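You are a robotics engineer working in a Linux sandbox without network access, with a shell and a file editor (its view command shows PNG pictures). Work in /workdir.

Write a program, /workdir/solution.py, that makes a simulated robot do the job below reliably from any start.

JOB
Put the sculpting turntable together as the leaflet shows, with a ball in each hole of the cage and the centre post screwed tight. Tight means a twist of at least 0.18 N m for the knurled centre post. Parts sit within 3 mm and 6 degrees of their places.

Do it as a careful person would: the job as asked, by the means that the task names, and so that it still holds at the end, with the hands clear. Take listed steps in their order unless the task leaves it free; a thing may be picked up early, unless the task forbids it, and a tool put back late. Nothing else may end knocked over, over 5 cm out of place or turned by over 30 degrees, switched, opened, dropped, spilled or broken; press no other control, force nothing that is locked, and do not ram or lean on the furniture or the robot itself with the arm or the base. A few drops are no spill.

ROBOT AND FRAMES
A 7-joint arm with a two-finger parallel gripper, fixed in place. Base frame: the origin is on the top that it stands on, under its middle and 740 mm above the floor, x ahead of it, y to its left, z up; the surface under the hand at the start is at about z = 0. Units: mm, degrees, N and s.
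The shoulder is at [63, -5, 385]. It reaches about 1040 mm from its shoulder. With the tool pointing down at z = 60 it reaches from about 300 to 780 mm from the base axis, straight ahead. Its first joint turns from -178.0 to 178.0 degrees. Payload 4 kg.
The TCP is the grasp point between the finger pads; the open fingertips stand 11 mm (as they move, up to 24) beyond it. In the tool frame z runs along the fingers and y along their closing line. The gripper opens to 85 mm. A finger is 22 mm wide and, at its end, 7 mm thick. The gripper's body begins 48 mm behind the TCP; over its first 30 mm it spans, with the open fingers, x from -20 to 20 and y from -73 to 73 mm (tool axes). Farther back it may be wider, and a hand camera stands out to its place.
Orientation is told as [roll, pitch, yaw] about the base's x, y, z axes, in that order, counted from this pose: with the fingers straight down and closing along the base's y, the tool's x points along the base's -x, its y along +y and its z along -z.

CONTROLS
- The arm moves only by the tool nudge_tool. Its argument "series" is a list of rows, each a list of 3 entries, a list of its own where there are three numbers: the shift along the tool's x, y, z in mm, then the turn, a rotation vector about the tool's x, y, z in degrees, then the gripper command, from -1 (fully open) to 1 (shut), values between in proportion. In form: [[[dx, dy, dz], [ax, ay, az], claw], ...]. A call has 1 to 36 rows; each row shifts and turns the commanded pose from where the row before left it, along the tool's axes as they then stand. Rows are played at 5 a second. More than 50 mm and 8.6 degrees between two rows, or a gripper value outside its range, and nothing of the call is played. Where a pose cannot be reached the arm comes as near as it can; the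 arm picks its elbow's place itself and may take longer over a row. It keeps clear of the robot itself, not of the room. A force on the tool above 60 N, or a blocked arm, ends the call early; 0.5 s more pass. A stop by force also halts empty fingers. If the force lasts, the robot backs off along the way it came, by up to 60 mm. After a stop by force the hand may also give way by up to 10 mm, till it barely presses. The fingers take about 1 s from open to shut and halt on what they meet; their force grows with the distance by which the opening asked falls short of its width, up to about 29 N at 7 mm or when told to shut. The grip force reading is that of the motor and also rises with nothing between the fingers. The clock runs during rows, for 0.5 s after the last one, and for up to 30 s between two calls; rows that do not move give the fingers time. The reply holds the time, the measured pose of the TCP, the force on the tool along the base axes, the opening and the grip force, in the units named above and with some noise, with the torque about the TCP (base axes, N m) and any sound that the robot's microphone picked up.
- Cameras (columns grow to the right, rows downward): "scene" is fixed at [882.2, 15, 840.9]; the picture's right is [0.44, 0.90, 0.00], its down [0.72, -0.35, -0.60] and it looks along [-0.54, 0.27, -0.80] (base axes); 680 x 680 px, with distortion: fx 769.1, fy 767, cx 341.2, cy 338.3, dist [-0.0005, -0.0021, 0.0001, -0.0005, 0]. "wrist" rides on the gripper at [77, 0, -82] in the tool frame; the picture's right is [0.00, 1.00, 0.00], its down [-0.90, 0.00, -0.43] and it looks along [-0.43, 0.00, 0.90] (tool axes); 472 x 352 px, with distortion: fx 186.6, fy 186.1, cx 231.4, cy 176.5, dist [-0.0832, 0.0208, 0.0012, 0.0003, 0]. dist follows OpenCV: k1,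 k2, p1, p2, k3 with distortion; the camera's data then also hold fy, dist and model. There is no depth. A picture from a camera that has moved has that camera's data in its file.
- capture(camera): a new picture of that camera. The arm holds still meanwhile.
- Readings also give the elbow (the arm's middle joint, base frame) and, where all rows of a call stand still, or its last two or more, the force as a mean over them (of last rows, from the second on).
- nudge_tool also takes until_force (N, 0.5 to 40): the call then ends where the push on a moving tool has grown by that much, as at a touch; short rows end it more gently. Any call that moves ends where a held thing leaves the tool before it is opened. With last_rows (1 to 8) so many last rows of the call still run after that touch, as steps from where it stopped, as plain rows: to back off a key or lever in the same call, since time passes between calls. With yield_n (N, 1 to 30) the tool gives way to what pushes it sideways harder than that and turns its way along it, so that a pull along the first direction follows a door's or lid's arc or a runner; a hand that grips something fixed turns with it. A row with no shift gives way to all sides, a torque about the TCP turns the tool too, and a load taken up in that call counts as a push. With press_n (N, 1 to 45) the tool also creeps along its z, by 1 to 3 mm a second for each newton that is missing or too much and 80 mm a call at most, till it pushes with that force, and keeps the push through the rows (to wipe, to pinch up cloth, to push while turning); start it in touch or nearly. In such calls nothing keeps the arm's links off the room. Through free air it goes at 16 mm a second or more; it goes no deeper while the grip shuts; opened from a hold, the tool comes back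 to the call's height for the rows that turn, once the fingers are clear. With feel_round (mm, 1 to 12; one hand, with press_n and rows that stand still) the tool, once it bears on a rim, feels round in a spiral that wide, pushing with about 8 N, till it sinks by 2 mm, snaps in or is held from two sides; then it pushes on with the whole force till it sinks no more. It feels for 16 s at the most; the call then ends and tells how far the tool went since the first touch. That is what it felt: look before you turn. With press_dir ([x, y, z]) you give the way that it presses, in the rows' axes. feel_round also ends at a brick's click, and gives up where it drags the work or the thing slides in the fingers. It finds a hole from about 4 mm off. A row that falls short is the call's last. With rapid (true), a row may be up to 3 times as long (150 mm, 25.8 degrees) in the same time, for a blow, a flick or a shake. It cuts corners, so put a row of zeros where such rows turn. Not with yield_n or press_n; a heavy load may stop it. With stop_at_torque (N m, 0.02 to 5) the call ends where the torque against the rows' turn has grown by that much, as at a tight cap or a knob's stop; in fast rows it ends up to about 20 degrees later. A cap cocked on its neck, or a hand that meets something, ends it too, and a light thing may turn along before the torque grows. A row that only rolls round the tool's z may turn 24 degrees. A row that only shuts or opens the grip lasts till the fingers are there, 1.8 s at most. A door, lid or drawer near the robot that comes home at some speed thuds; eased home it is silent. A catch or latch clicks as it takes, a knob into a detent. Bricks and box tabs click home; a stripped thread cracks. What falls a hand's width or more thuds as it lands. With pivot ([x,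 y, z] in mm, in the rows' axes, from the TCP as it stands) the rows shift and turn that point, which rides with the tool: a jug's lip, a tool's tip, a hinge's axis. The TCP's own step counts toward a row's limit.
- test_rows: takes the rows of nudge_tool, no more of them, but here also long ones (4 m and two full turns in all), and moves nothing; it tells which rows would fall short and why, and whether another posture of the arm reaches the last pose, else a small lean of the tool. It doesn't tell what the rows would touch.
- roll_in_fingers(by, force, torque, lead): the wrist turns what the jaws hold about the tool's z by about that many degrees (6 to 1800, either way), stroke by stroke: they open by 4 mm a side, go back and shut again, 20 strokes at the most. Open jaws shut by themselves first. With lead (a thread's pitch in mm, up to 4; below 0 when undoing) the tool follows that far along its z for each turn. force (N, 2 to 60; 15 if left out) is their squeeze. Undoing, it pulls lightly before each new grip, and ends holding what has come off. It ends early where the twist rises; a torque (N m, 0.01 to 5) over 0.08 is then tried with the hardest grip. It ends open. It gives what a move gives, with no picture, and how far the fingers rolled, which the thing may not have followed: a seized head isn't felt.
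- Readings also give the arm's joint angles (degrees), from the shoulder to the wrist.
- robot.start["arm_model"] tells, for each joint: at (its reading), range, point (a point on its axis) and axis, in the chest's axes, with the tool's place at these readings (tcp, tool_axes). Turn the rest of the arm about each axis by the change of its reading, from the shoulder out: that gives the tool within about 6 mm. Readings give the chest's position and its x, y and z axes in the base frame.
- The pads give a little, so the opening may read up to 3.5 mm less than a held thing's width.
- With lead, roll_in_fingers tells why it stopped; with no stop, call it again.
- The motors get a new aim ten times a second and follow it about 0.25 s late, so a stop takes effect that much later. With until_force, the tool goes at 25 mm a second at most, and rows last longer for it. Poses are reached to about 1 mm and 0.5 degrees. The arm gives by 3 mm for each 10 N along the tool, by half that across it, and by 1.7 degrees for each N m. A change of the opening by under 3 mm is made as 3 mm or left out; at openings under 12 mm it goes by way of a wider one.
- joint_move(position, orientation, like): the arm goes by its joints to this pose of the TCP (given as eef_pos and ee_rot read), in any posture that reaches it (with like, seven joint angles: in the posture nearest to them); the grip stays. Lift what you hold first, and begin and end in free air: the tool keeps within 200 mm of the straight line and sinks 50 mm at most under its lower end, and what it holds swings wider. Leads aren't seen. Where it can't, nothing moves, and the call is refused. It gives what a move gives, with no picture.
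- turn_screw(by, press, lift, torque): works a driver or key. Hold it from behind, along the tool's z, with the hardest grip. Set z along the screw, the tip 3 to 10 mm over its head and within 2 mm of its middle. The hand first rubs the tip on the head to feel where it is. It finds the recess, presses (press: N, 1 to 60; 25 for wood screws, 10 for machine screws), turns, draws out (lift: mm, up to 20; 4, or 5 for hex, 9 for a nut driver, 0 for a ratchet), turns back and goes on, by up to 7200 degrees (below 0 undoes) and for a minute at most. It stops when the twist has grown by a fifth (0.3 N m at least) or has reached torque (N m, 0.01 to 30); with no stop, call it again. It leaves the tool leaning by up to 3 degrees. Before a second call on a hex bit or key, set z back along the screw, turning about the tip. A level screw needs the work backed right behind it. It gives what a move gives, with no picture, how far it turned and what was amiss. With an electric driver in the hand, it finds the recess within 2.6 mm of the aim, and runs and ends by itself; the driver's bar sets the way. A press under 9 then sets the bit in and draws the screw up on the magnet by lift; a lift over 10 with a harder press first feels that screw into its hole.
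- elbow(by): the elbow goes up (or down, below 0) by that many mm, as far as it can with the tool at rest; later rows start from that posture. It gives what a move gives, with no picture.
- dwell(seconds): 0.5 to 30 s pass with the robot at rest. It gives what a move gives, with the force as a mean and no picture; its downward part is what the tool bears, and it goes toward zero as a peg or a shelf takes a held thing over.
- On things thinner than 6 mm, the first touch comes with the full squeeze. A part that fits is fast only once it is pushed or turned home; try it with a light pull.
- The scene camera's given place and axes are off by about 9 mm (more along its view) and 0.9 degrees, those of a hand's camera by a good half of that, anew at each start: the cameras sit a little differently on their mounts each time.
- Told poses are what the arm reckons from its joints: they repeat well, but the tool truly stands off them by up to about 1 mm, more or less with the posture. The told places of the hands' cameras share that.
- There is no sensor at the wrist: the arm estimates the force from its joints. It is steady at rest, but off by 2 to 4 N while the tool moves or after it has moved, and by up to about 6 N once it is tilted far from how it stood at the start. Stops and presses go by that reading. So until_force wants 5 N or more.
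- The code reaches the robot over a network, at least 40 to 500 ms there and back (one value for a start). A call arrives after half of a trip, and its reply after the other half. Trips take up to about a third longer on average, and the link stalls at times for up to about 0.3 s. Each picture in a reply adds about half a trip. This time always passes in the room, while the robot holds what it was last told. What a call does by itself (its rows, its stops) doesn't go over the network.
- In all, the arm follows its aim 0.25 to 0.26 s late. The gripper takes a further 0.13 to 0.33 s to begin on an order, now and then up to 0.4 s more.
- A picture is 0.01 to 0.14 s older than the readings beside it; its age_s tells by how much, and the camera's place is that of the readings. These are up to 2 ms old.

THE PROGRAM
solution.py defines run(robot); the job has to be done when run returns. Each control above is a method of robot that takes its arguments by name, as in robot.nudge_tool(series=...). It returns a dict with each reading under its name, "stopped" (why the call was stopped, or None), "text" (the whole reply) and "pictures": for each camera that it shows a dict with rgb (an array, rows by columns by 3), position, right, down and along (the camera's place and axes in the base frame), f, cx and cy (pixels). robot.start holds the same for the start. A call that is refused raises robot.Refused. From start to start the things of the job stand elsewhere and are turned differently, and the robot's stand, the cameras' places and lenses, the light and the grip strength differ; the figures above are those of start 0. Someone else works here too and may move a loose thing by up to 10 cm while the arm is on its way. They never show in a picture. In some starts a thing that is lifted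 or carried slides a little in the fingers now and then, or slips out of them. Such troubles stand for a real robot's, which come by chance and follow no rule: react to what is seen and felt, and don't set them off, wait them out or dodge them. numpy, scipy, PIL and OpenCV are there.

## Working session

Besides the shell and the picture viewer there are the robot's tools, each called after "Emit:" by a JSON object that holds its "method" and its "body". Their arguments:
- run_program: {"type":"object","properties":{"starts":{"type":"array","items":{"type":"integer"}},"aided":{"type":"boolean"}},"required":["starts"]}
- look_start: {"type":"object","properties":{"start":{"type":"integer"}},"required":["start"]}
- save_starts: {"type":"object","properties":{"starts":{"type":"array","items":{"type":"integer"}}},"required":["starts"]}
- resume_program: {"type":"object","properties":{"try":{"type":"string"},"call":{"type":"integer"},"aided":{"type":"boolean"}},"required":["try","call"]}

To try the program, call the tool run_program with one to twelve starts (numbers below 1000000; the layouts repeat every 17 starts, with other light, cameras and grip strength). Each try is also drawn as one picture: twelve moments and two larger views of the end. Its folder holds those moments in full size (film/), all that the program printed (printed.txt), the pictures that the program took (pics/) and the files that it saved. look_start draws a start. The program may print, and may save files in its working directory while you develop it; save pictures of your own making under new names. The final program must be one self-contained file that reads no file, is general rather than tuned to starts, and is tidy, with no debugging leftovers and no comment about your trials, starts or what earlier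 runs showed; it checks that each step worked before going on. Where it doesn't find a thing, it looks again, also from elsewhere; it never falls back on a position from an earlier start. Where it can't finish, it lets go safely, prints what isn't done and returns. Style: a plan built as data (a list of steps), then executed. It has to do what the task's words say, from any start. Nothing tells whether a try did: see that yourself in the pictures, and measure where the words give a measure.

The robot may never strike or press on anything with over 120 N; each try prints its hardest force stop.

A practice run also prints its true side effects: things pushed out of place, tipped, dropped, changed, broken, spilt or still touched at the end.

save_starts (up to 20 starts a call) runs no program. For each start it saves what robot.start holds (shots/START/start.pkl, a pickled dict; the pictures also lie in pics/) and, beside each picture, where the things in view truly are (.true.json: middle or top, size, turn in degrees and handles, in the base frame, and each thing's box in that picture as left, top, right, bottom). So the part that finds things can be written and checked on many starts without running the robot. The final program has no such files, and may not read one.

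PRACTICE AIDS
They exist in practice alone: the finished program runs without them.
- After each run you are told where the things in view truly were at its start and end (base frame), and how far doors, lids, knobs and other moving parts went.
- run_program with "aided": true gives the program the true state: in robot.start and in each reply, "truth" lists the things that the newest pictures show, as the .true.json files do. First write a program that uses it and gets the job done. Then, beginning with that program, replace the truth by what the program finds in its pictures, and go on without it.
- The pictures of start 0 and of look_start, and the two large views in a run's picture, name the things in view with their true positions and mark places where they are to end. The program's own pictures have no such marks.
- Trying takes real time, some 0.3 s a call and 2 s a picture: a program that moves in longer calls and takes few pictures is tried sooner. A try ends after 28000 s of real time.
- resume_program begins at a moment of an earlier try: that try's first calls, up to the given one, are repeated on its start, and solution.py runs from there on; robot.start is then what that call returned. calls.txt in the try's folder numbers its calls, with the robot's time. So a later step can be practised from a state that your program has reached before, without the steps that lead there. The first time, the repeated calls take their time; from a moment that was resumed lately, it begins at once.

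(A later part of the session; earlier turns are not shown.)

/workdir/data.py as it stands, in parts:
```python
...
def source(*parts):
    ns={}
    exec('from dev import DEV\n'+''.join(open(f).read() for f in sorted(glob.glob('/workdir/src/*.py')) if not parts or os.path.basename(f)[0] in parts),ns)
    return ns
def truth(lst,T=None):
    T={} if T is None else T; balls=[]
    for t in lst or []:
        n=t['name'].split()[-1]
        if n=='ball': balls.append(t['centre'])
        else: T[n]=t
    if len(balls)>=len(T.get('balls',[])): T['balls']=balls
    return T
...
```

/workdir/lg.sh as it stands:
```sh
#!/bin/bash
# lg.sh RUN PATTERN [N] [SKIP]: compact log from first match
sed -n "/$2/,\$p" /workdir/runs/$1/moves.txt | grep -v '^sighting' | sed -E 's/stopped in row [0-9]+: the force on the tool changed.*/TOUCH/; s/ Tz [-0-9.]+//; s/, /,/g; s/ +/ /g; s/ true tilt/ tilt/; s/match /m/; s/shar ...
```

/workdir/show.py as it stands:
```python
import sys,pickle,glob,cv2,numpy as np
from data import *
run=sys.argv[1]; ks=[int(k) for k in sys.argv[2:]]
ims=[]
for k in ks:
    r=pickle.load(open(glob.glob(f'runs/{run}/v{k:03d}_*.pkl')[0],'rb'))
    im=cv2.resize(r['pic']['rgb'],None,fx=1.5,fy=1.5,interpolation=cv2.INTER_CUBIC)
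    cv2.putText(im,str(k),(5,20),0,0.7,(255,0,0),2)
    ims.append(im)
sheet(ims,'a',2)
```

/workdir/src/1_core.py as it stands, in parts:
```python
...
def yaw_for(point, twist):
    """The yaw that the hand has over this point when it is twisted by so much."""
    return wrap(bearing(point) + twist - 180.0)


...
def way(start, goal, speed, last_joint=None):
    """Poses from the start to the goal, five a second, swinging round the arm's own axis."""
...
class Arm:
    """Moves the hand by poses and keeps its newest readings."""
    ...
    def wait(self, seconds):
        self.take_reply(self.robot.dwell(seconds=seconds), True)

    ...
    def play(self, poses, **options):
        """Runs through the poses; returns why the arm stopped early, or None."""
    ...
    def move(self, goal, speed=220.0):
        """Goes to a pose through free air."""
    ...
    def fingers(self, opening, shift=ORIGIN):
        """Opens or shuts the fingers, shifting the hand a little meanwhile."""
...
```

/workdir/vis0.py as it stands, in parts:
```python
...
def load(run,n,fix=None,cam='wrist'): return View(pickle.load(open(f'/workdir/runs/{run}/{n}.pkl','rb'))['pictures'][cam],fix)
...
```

```bash
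cd /workdir; grep -n roll runs/015_start2/calls.txt | head -4; grep "^lie bush" runs/015_start2/moves.txt | tail -1; grep -h "m0.00\|match 0.00" runs/01[35]_start*/moves.txt | sed -E 's/lie (\w+) .*ERR (\[.*\]) true tilt ([0-9]+).*/\1 \2 \3/' | awk '{$1=$1};1' | sort | uniq | tr '\n' ';' | cut -c1-2500
cat > solution.py <<'EOF'
import sys; sys.path.insert(0,'/workdir')
from data import source,truth
S=source('1'); globals().update(S)
def run(robot):
    arm=Arm(robot); arm.asked=arm.opening
    def rep(tag):
        T=truth(robot.capture(camera='scene')['truth'])
        s=arm.state
        print(tag,'yaw',s['ee_rot'][2],'z',s['eef_pos'][2],'Tz',s['torque'][2],'Fz',s['contact_force'][2],'op',s['opening'],s['finger_force'],{k:(T[k]['yaw'],T[k]['centre'][2]) for k in ('foot','bush','post') if k in T})
    rep('start')
    p=arm.pose
    arm.move(replace(p,yaw=yaw_for(p.p,60.0)))
    arm.wait(1.0); rep('open')
    arm.fingers(0); arm.wait(1.0); rep('shut')
    p=arm.pose
    for a in (3,6,9,12,16,20,25,30,40,50,60,80):
        q=replace(p,yaw=p.yaw-a)
        arm.play(way(arm.pose,q,10.0)+[q]*3); rep(a)
    arm.fingers(46); arm.wait(1.0); rep('open')
EOF
```

```text
285:285 537.6 s roll_in_fingers
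286:286 600.3 s roll_in_fingers
287:287 640.8 s roll_in_fingers
288:288 672.5 s roll_in_fingers
lie bush [428.5 268.2  51.4   0.    0.    0.1] match 0.78 share 0.87 ERR [-0.5  0.2  0.7] true tilt 0 yaw 47.0
bush [ 0.2 -0.8 -0.1] 0;bush [-0.1 -1.2 -0. ] 0;bush [-0.2 -0.6 -0.2] 0;bush [-0.2 0.3 -0.1] 0;bush [-0.2 0.7 -0.2] 0;bush [-0.3 -0.2 0.3] 1;bush [-0.3 -0.7 0.2] 0;bush [-0.3 -1.3 -0.1] 0;bush [-0.5 -0.3 -0.1] 0;bush [-0.6 -1.4 -0.6] 0;bush [0.9 0.5 0.3] 0;cage [ 0.1 -0.1 0.1] 0;cage [ 0.1 -0.3 0.3] 0;cage [ 0.6 0.3 -0.1] 0;cage [-0. 0.4 -0.7] 0;cage [-0.3 -0.8 -0.3] 0;cage [-0.4 -0.7 0.4] 1;cage [-0.4 -1.3 -0.4] 0;cage [-0.5 -0.5 0.4] 0;cage [-0.8 -1.1 0.1] 1;cage [-1.1 -0.9 -0.2] 1;cage [-1.1 -0.9 -0.6] 0;cage [-1.6 -0.4 0.6] 0;plate [ 0.5 -0.1 -0.1] 0;plate [ 0.7 0.3 -0.4] 0;plate [-0.4 -0.3 -0.1] 1;plate [-0.4 0.5 0.8] 0;plate [-0.5 0. -0.1] 1;plate [-0.7 0.8 -0.1] 0;plate [-0.8 0.8 -0.7] 0;plate [-1. 0.2 0.2] 0;plate [-1.3 0.7 -1.1] 0;plate [0.7 0.7 4. ] 1;plate [0.9 1.1 0.3] 0;post [ 0.1 -2.9 0.7] 21;post [ 0.2 -0.2 -1.6] 19;post [ 0.2 -0.3 0.1] 0;post [ 0.3 -1. -0.8] 22;post [ 0.4 -0.1 0. ] 0;post [ 0.4 -0.8 -0.7] 20;post [ 0.9 -0.4 -1.3] 20;post [-0. -0.6 -1.9] 25;post [-0. 0.4 -0.3] 19;post [-0.1 -0.7 0.2] 0;post [-0.1 -1. 0.4] 1;post [-0.5 -0.4 -0.2] 0;post [-0.5 -1. -2.1] 21;post [-0.7 0.4 0.4] 0;post [-1. 1.6 -0.4] 0;post [-1.2 -0.2 0.3] 0;post [-1.6 -0.7 1.7] 20;post [-1.7 2.4 4.4] 2;post [-1.8 1.4 3.9] 2;post [-1.9 1.7 5.4] 2;post [-1.9 1.9 5.7] 1;post [-2. 2.2 5.8] 0;post [-2.1 0.8 4.4] 1;post [-2.2 0.5 5. ] 1;post [-2.3 1.4 4.8] 2;post [-2.3 2.2 3.2] 2;post [-2.4 1.1 4.2] 1;post [-2.4 1.5 5.1] 1;post [-2.4 2.6 3.1] 1;post [-2.5 0.7 4.2] 1;post [-2.5 1.1 -1.1] 20;post [-2.8 0.8 5.1] 1;post [-3.6 2.4 6.3] 2;post [-3.6 2.8 6.6] 2;post [-3.6 3.3 6.4] 2;post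 [-3.9 2. 7.5] 3;post [-4. 2.6 7.2] 2;post [-4.3 3.7 6.7] 2;post [-4.4 2.8 7. ] 2;post [0.5 0.3 0.5] 0;
```

Emit:
{"method": "resume_program", "body": {"try": "015_start2", "call": 287, "aided": true}}

```text
start 2: the program ran to its end; ended at 676 s after 34 calls; force stops 0; side effects: none; picture: runs/016_start2/film.png
truly, at the start (base frame, mm): white ball cage middle [245.0, 223.0, 20.0], turned 0.0 degrees; steel ball middle [565.0, 168.0, 31.0], turned 0.0 degrees; steel ball middle [610.0, 168.0, 31.0], turned 0.0 degrees; steel ball middle [655.0, 168.0, 31.0], turned 0.0 degrees; steel ball middle [565.0, 218.0, 31.0], turned 0.0 degrees; steel ball middle [610.0, 218.0, 31.0], turned 0.0 degrees; steel ball middle [655.0, 218.0, 31.0], turned 0.0 degrees; aluminium turntable plate middle [635.0, 333.0, 22.0], turned 0.0 degrees; bronze bush middle [270.0, 378.0, 23.0], turned 72.0 degrees; knurled centre post middle [173.0, 371.0, 23.0], turned 119.0 degrees
truly, at the end (base frame, mm): aluminium turntable plate middle [429.0, 268.0, 53.0], turned 5.0 degrees; bronze bush middle [429.0, 268.0, 62.0], turned 47.0 degrees; knurled centre post middle [429.0, 268.0, 108.0], turned 7.0 degrees; blue turntable foot middle [429.0, 268.0, 48.0], turned 0.0 degrees; turntable parts board middle [430.0, 268.0, 12.0], turned 0.0 degrees; turntable leaflet middle [430.0, 535.0, 133.0], turned 0.0 degrees
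start yaw 162.7 z 100.5 Tz -0.16 Fz -0.1 op 45.5 0.0 {'foot': (0.0, 48.0), 'bush': (47.0, 62.0), 'post': (8.0, 108.0)}
open yaw -84.3 z 100.1 Tz -0.12 Fz 0.0 op 45.5 0.1 {'foot': (0.0, 48.0), 'bush': (47.0, 62.0), 'post': (8.0, 108.0)}
shut yaw -84.3 z 100.3 Tz -0.14 Fz 0.6 op 32.0 19.2 {'foot': (0.0, 48.0), 'bush': (47.0, 62.0), 'post': (8.0, 108.0)}
3 yaw -86.9 z 100.2 Tz -0.11 Fz 0.3 op 31.5 19.9 {'foot': (0.0, 48.0), 'bush': (47.0, 62.0), 'post': (8.0, 108.0)}
6 yaw -90.1 z 100.2 Tz -0.1 Fz 1.0 op 31.5 20.1 {'foot': (0.0, 48.0), 'bush': (47.0, 62.0), 'post': (8.0, 108.0)}
9 yaw -93.3 z 100.2 Tz -0.18 Fz 0.9 op 31.3 19.3 {'foot': (0.0, 48.0), 'bush': (47.0, 62.0), 'post': (8.0, 108.0)}
12 yaw -96.1 z 100.1 Tz -0.21 Fz 1.1 op 30.8 19.7 {'foot': (0.0, 48.0), 'bush': (47.0, 62.0), 'post': (8.0, 108.0)}
16 yaw -100.4 z 100.1 Tz -0.25 Fz 1.4 op 29.9 19.6 {'foot': (0.0, 48.0), 'bush': (47.0, 62.0), 'post': (9.0, 108.0)}
20 yaw -104.1 z 100.1 Tz -0.07 Fz 1.0 op 29.7 20.1 {'foot': (0.0, 48.0), 'bush': (47.0, 62.0), 'post': (9.0, 108.0)}
25 yaw -108.9 z 100.1 Tz 0.19 Fz 1.1 op 30.4 19.1 {'foot': (0.0, 48.0), 'bush': (47.0, 62.0), 'post': (8.0, 108.0)}
30 yaw -113.9 z 100.2 Tz 0.06 Fz 0.6 op 31.3 19.8 {'foot': (0.0, 48.0), 'bush': (47.0, 62.0), 'post': (8.0, 108.0)}
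40 yaw -124.3 z 100.1 Tz -0.15 Fz -0.4 op 32.0 19.4 {'foot': (0.0, 48.0), 'bush': (47.0, 62.0), 'post': (7.0, 108.0)}
50 yaw -134.4 z 100.2 Tz -0.06 Fz 0.9 op 31.5 19.8 {'foot': (0.0, 48.0), 'bush': (47.0, 62.0), 'post': (7.0, 108.0)}
60 yaw -144.7 z 100.3 Tz -0.17 Fz 1.6 op 30.4 20.0 {'foot': (0.0, 48.0), 'bush': (47.0, 62.0), 'post': (7.0, 108.0)}
80 yaw -163.8 z 100.1 Tz 0.1 Fz 1.1 op 31.5 19.9 {'foot': (0.0, 48.0), 'bush': (47.0, 62.0)}
open yaw -164.4 z 100.1 Tz -0.14 Fz 1.0 op 46.0 0.1 {'foot': (0.0, 48.0), 'bush': (47.0, 62.0)}
```

```bash
cd /workdir; ./lg.sh 015_start3 'hold cage' 16; echo; ./lg.sh 015_start9 'hold post' 26 | grep -v '^view'; echo;  ./lg.sh 015_start0 'hold bush' 28 | grep -v '^view\|^elbow\|^chest\|^joints'; echo; grep -E "^==|^!!|^hole.* \[\]$" runs/015_start15/moves.txt | sed -n '/ball 4/,/plate/p' | cut -c1-80
```

```text
hold cage [-0.3 0. 31.4] 0.2
 69.0 [244.9,173.0,68.4] [-136.8] F [-0.5,1.0,0.6] op 33.2 stopped in row 6: the held thing left the tool; the commanded pose is now the mea
!! the part slipped out of the fingers
 71.3 [244.9,172.9,68.3] [-136.8] F [-0.6,1.0,0.7] op 85.3 
== cage over the spindle sits
 72.4 [244.6,173.3,139.9] [-136.8] F [-0.9,1.1,0.1] op 85.3 
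 74.3 [399.0,199.5,139.1] [-149.3] F [-0.8,0.2,1.2] op 85.3 
view 13 look
lie cage [430.3 219.9 34.3 0. 0. 26.3] m0.42 s0.25 ERR [185.3 45.9 22.3] tilt 0 yaw 1.0
lie cage [428.5 216.9 27.8 0. 0. 26.3] m0.40 s0.44 ERR [183.5 42.9 15.8] tilt 0 yaw 1.0
== cage over the spindle stack
 77.2 [256.6,184.2,219.7] [-137.0] F [-1.0,-0.2,-0.1] op 85.3 
view 14 look
lie cage [244.7 173.3 12. 0. 0. 0.6] m0.93 s0.97 ERR [-0.3 -0.7 0. ] tilt 0 yaw 1.0
 80.6 [257.0,184.4,219.9] [-137.0] F [-0.9,-0.2,-0.4] op 54.5 
 81.7 [244.4,174.0,140.3] [-137.1] F [-0.8,-0.6,0.7] op 54.5 

hold post [-32.2 0. 11. ] 100.5
 372.6 [172.3,367.4,64.1] [-89.6] F [-0.9,-0.9,-0.7] op 9.9 
 374.1 [172.7,367.4,141.0] [-89.6] F [-1.8,-1.5,-0.3] op 9.9 
 378.3 [186.6,323.8,140.3] [158.2] F [-0.6,0.5,-3.0] op 9.9 
 379.7 [185.8,322.3,68.8] [158.3] F [-0.6,-0.5,0.3] op 9.9 
 383.4 [186.2,323.0,39.3] [158.3] F [-1.6,0.1,-0.9] op 9.9 TOUCH
 384.8 [186.0,322.9,39.1] [158.2] F [-1.8,-1.4,1.3] op 9.9 TOUCH
 386.3 [186.1,323.1,39.1] [158.3] F [-1.1,-1.2,0.7] op 27.6 
 388.5 [186.7,323.1,83.9] [158.3] F [-2.7,-0.5,-1.0] op 27.6 
 389.7 [187.3,323.1,139.8] [158.3] F [-1.4,0.2,-0.3] op 27.6 
 392.1 [160.4,319.3,140.6] [-160.1] F [-1.2,0.8,0.0] op 27.6 
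 393.3 [160.2,318.7,99.9] [-160.2] F [-1.3,-0.8,0.6] op 27.6 
 394.7 [159.6,318.2,140.4] [-160.2] F [-1.2,-1.5,-1.7] op 27.6 
 398.5 [189.3,308.6,139.5] [-60.3] F [-1.1,-1.0,-0.1] op 27.6 
 399.9 [188.7,307.7,100.1] [-59.9] F [-2.2,-2.1,1.2] op 27.6 
lie post [154.3 335.4 29. 337.3 106.2 0. ] m0.58 s0.58 ERR [-2.7 0.4 -3.7] tilt 100 yaw 45.0
 403.3 [188.6,307.9,140.3] [-59.8] F [-1.9,0.3,-0.6] op 27.6 
 408.1 [183.4,323.2,140.3] [157.3] F [-1.6,-1.0,0.1] op 27.6 
 409.5 [182.9,323.5,81.4] [157.4] F [-2.0,0.7,-0.9] op 27.6 
lie post [154.3 336. 29. 338.7 106.2 0. ] m0.77 s0.76 ERR [-2.4 1.7 -3.7] tilt 100 yaw 45.0
 410.9 [183.7,324.3,82.1] [157.4] F [-1.6,-0.1,0.7] op 27.6 
 414.1 [183.9,324.4,39.3] [157.4] F [-1.0,-1.0,0.3] op 27.6 
 415.8 [183.8,324.3,39.4] [157.4] F [-1.0,-0.5,-1.0] op 9.9 

hold bush [-0.6 0. 34.6] 0.0
 333.1 [297.0,437.1,71.6] [-118.5] F [-0.4,-1.1,-2.0] op 48.0 
 334.5 [296.8,437.5,140.1] [-118.5] F [1.1,-1.3,-2.2] op 48.0 
 337.0 [328.1,263.1,140.2] [-135.6] F [1.4,-0.7,-1.6] op 48.0 
lie bush [326.2 263.3 104.9 44.5 -0.7 -61.4] m0.73 s0.87 ERR [-1.9 -0.8 -0.8] tilt 0 yaw -23.0
in hand bush [-0.5 -1.5 0.7] -0.9 0.8
lie bush [327.6 262.7 105.6 44.5 0.1 -62.4] m0.00 s0.00 ERR [-0.3 -1.3 -0.1] tilt 0 yaw -23.0
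lie plate [381.3 313.9 43.3 0. 0. -10.7] m0.86 s0.88 ERR [ 1.3 -2.1 0.3] tilt 0 yaw -12.0
 338.7 [381.9,316.4,139.6] [-135.6] F [-0.1,-1.7,-2.4] op 48.0 
 339.6 [381.2,315.8,130.4] [-135.6] F [0.5,-1.5,-0.8] op 48.0 
 340.5 [381.1,316.0,130.4] [-135.6] F [0.6,-1.4,-0.8] op 48.0 
 341.5 [381.8,317.1,130.4] [-135.5] F [0.1,-1.6,-1.3] op 48.0 
 342.4 [381.4,316.1,130.6] [-135.6] F [-0.3,-1.2,-2.0] op 48.0 
 344.6 [381.7,315.9,117.7] [-135.6] F [-0.5,-2.1,-1.3] op 48.0 TOUCH
 346.1 [381.9,316.2,118.0] [-135.6] F [-0.3,-1.7,-1.0] op 48.0 TOUCH
 351.9 [382.0,312.7,97.2] [-135.6] F [-0.5,-0.9,-0.4] op 48.0 stopped in row 3: it sank and bears again,or is held from two sides; the comma
: [44.1,45.1,-0.2,106.0,0.9,29.1,-0.6]
the tool went since the first touch: [0.0,-3.7,-20.8]
stopped in row 3: it sank and bears again,or is held from two sides; the commanded pose is now the measured one
 353.3 [382.2,312.9,97.2] [-135.6] F [0.5,-1.2,-1.1] op 48.0 TOUCH
 354.8 [382.0,313.1,97.4] [-135.6] F [0.6,-1.2,-1.5] op 48.0 TOUCH
 356.2 [381.9,312.7,130.3] [-135.6] F [1.1,-1.2,-2.1] op 48.0 
!! the bush stopped 11 mm short of its place

== ball 4 into the cage add_ball
== ball 4 into the cage balls_in
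hole [370.6 361.9  34.5] 0.001 true []
hole [336.3 331.2  34.5] 0.006 true []
== ball 5 into the cage add_ball
== ball 5 into the cage balls_in
hole [336.9 331.7  34.5] 0.009 true []
== ball 6 into the cage add_ball
!! the ball is not to be found
== ball 6 into the cage balls_in
hole [336.3 331.3  34.5] 0.009 true []
== ball 6 into the cage add_ball
== ball 6 into the cage balls_in
== plate onto the balls stack
```

```bash
cd /workdir; cat > foot.py <<'EOF'
import sys,re
from data import *
for d in sorted(glob.glob(f'runs/{sys.argv[1]}_start*')):
    step=prev=None; last=None; out=[]
    for l in open(d+'/moves.txt'):
        if l.startswith('=='): prev,step=step,l[3:].strip()
        if l.startswith('view'):
            k=int(l.split()[1]); T=truth(pickle.load(open(f'{d}/v{k:03d}_look.pkl','rb'))['truth'])
            if 'foot' in T:
                c=np.array(T['foot']['centre'][:2])
                if last is None: last=c
                if np.linalg.norm(c-last)>1.2: out.append(f"v{k} {step.split()[0]}/{step.split()[-1]} {(c-last).astype(int).tolist()}"); last=c
    print(d[5:],'; '.join(out))
EOF
python3 foot.py 015; ./lg.sh 015_start0 'hold plate' 22 3 | grep -v '^view\|^elbow\|^chest\|^joints'; echo; ./lg.sh 015_start0 'bush stopped 11' 26| grep -v '^view\|^elbow\|^chest\|^joints'; echo; sed -n '/ball 6 into the cage add_ball/,/not to be found/p' runs/015_start15/moves.txt | grep -v "^  " | head -16 | cut -c1-130
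```

```text
015_start0 v41 plate/sits [2, -5]; v55 centre/post_tight [-8, -9]
015_start14 v65 centre/start_post [1, -1]; v67 centre/start_post [-1, -1]; v68 centre/start_post [-1, -1]; v69 centre/start_post [-1, -1]; v70 centre/start_post [-3, -1]; v71 centre/start_post [-2, -2]
015_start15 v61 centre/start_post [-1, -1]; v62 centre/start_post [-2, -1]; v63 centre/start_post [-1, -1]; v64 centre/start_post [-1, -1]; v66 centre/start_post [-4, -2]; v67 centre/start_post [-1, -1]
015_start2 v53 centre/post_tight [-2, -1]
015_start3 
015_start5 v14 cage/sits [-9, -1]
015_start8 v53 centre/start_post [-1, -1]; v56 centre/start_post [-1, -1]
015_start9 
 284.0 [328.2,262.9,140.1] [-135.4] F [2.4,-1.0,-3.1] op 52.4 
lie plate [355.7 229.1 104.7 44.5 2.3 -39. ] m0.32 s0.71 ERR [-3. -1.6 -0.3] tilt 1 yaw -11.0
in hand plate [-4.7 -1. 4.4] 2.2 0.48
lie plate [359.7 231.7 109. 44.5 0. -38. ] m0.00 s0.00 ERR [0.7 0.7 4. ] tilt 1 yaw -11.0
lie cage [381.5 315. 34.3 0. 0. 36.1] m0.66 s0.72 ERR [ 1.5 -2. 0.3] tilt 0 yaw -23.0
 286.4 [349.3,346.4,139.6] [-135.4] F [0.3,-1.4,-4.3] op 52.4 
 287.3 [349.8,346.5,126.5] [-135.4] F [0.1,-1.2,-3.2] op 52.4 
 292.1 [349.5,347.5,78.0] [-135.5] F [-1.1,-0.8,-2.3] op 52.4 TOUCH
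 293.5 [349.8,347.7,78.8] [-135.4] F [0.0,0.0,-2.9] op 52.4 TOUCH
 310.6 [349.9,347.0,77.0] [-136.1] F [0.7,-2.3,3.2] op 52.4 

mean force: [0.41,-0.65,4.15]
torque: [0.01,-0.29,-0.1]
opening: 52.4
finger_force: 27.6
joint angles: [50.6,47.8,0.7,105.4,-0.5,27.0,-5.8]
the tool went since the first touch: [-0.1,-1.1,-1.6]

!! the bush stopped 11 mm short of its place
== bush into the plate sits
== bush into the plate stack
 357.1 [381.4,312.6,139.8] [-135.6] F [1.2,-2.0,-2.6] op 48.0 
 358.4 [328.3,263.2,140.3] [-135.6] F [0.5,-0.8,-1.5] op 48.0 
lie bush [326.8 263.9 105.1 44.5 0.3 -61.3] m0.71 s0.86 ERR [-1.2 -0. -0.6] tilt 0 yaw -23.0
in hand bush [ 0. -1.5 0.6] 0.3 0.78
lie bush [327.9 262.8 105.7 44.5 -0. -62.4] m0.00 s0.00 ERR [-0.1 -1.2 -0. ] tilt 0 yaw -23.0
lie plate [382.2 315. 43.3 0. 0. -16.6] m0.84 s0.91 ERR [ 1.2 -2. 0.3] tilt 0 yaw -12.0
 360.3 [381.3,316.5,140.2] [-135.6] F [0.3,-1.6,-2.2] op 48.0 
 361.2 [381.1,315.7,130.5] [-135.6] F [0.2,-1.1,-1.8] op 48.0 
 362.1 [381.9,317.2,130.6] [-135.6] F [0.5,-1.0,-2.6] op 48.0 
 363.0 [382.2,315.3,130.4] [-135.6] F [0.9,-0.7,-2.3] op 48.0 
 363.9 [381.4,316.0,130.7] [-135.6] F [0.7,-1.0,-2.7] op 48.0 
 366.2 [381.4,315.1,116.8] [-135.4] F [1.2,-1.9,-1.4] op 48.0 TOUCH
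 367.7 [381.5,315.3,117.3] [-135.5] F [1.3,-1.0,-2.0] op 48.0 TOUCH
 372.2 [381.6,313.7,85.7] [-135.5] F [0.9,-0.2,-0.5] op 48.0 stopped in row 3: it sank and bears again,or is held from two sides; the comman
 [43.2,46.5,-1.1,106.2,1.4,27.3,-0.7]
the tool went since the first touch: [-30.4]
stopped in row 3: it sank and bears again,or is held from two sides; the commanded pose is now the measured one
 373.6 [381.6,313.8,85.7] [-135.5] F [1.3,-0.2,1.9] op 63.6 

== ball 6 into the cage add_ball
view 30 look
lie ball [143.9 430.5  12.    0.    0.   -0. ] match 0.67 share 0.67 ERR [-228.1   67.5  -22.5] true tilt 1 yaw -108.0
view 31 look
sighting ball [144. 433.  12.] 0.44
lie ball [142.8 430.8  12.    0.    0.   10. ] match 0.72 share 0.79 ERR [-229.2   67.8  -22.5] true tilt 1 yaw -108.0
view 32 look
lie ball [144.6 429.6  12.    0.    0.    9.1] match 0.56 share 0.54 ERR [-227.4   66.6  -22.5] true tilt 1 yaw -108.0
sighting ball [144. 430.  12.] 0.36
lie ball [144.6 429.6  12.    0.    0.    0.3] match 0.60 share 0.58 ERR [-227.4   66.6  -22.5] true tilt 1 yaw -108.0
view 33 look
sighting ball [145. 437.  12.] 0.37
lie ball [143.4 433.2  12.    0.    0.   10. ] match 0.63 share 0.71 ERR [-228.6   70.2  -22.5] true tilt 1 yaw -108.0
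view 34 look
lie ball [144.6 429.3  12.    0.    0.   11. ] match 0.56 share 0.54 ERR [-227.4   66.3  -22.5] true tilt 1 yaw -108.0
sighting ball [143. 429.  12.] 0.38
```

```bash
cd /workdir; sed -n '/^view 11/,/surveyed/p' runs/015_start15/moves.txt | grep -E "ball|post" | cut -c1-120 | sed -E 's/ +/ /g'; sed -n '/ball 6 into the cage add_ball/,/plate onto/p' runs/015_start15/moves.txt | grep -v "^  " | tail -n +17 | cut -c1-110 | sed -E 's/ +/ /g' | grep -v "^hole" | head -50; python3 show.py 015_start15 9 30
```

```text
sighting ball [144. 429. 12.] 0.33
lie ball [142. 426.3 12. 0. 0. -10. ] match 0.65 share 0.71 ERR [-373. 158.3 -9.5] true tilt 0 yaw 0.0
sighting ball [603. 217. 22.] 0.69
sighting ball [559. 218. 22.] 0.6
sighting ball [604. 267. 22.] 0.54
sighting ball [514. 218. 22.] 0.49
sighting ball [558. 267. 22.] 0.4
lie ball [603.9 216.9 21.5 0. 0. -10. ] match 0.87 share 1.00 ERR [-1.1 -1.1 0. ] true tilt 0 yaw 0.0
lie ball [559.2 217.3 21.5 0. 0. -10. ] match 0.81 share 1.00 ERR [-0.8 -0.7 0. ] true tilt 0 yaw 0.0
lie ball [604.6 267.1 21.5 0. 0. -10. ] match 0.71 share 1.00 ERR [-0.4 -0.9 0. ] true tilt 0 yaw 0.0
lie ball [514.6 218. 21.5 0. 0. -10. ] match 0.66 share 1.00 ERR [-0.4 0. 0. ] true tilt 0 yaw 0.0
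lie ball [558.7 267. 21.5 0. 0. -10. ] match 0.59 share 0.96 ERR [-1.3 -1. 0. ] true tilt 0 yaw 0.0
sighting ball [603. 215. 22.] 0.52
sighting ball [558. 215. 22.] 0.48
sighting ball [513. 216. 22.] 0.46
sighting ball [559. 265. 22.] 0.43
sighting ball [513. 267. 22.] 0.43
lie ball [604.4 214.6 21.5 0. 0. -0. ] match 0.65 share 0.88 ERR [-0.6 -3.4 0. ] true tilt 0 yaw 0.0
lie ball [559.4 215.2 21.5 0. 0. -8.6] match 0.60 share 0.83 ERR [-0.6 -2.8 0. ] true tilt 0 yaw 0.0
lie ball [514.7 215.6 21.5 0. 0. -9.9] match 0.59 share 0.92 ERR [-0.3 -2.4 0. ] true tilt 0 yaw 0.0
lie ball [560. 264.9 21.5 0. 0. 8.5] match 0.55 share 0.79 ERR [ 0. -3.1 0. ] true tilt 0 yaw 0.0
lie ball [515.2 265.8 21.5 0. 0. -10. ] match 0.55 share 0.83 ERR [ 0.2 -2.2 0. ] true tilt 0 yaw 0.0
sighting post [ 81. 433. 12.] 0.44
lie post [ 69.3 440.1 15. 347.3 107.2 0. ] match 0.44 share 0.45 ERR [-14.1 1.7 -18.4] true tilt 102 yaw 165.0
sighting post [508. 269. 12.] 0.33
lie post [522.9 284.5 29.5 3.6 81. 0. ] match 0.26 share 0.68 ERR [ 441.4 -144.3 12. ] true tilt 102 yaw 165.0
sighting post [506. 272. 12.] 0.46
lie post [495.1 281.3 27. 0.6 103.2 0. ] match 0.28 share 0.59 ERR [ 413.2 -149.4 -4. ] true tilt 102 yaw 165.0
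lie ball [142.5 429.8 12. 0. 0. -0. ] match 0.61 share 0.54 ERR [-229.5 66.8 -22.5] true tilt 1 ya
view 35 look
view 36 look
sighting ball [513. 266. 22.] 0.42
lie ball [511.9 266.6 21.5 0. 0. -10. ] match 0.55 share 0.62 ERR [-3.1 -1.4 0. ] true tilt 0 yaw 0.0
view 37 look
view 38 look
view 39 look
view 40 look
!! the ball is not to be found
== ball 6 into the cage balls_in
view 41 look
lie cage [380. 316.9 34.3 0. 0. 41.8] match 0.68 share 0.72 ERR [-1. -1.1 0.3] true tilt 0 yaw -19.
== ball 6 into the cage add_ball
view 42 look
sighting ball [514. 267. 22.] 0.43
lie ball [515.3 267.2 21.5 0. 0. -10. ] match 0.55 share 0.88 ERR [ 0.3 -0.8 0. ] true tilt 0 yaw 0.0
view 43 look
lie ball [514.7 268.2 21.5 0. 0. -7.7] match 0.82 share 0.71 ERR [-0.3 0.2 0. ] true tilt 0 yaw 0.0
hold ball [-0. 0. 29.5] 0.1
view 44 look
lie cage [380. 317.1 34.3 0. 0. 40.9] match 0.69 share 0.68 ERR [-1. -0.9 0.3] true tilt 0 yaw -19.
== ball 6 into the cage balls_in
view 45 look
lie cage [380.5 317.1 34.3 0. 0. 40.9] match 0.70 share 0.74 ERR [-0.5 -0.9 0.3] true tilt 0 yaw -19.
== plate onto the balls stack
```

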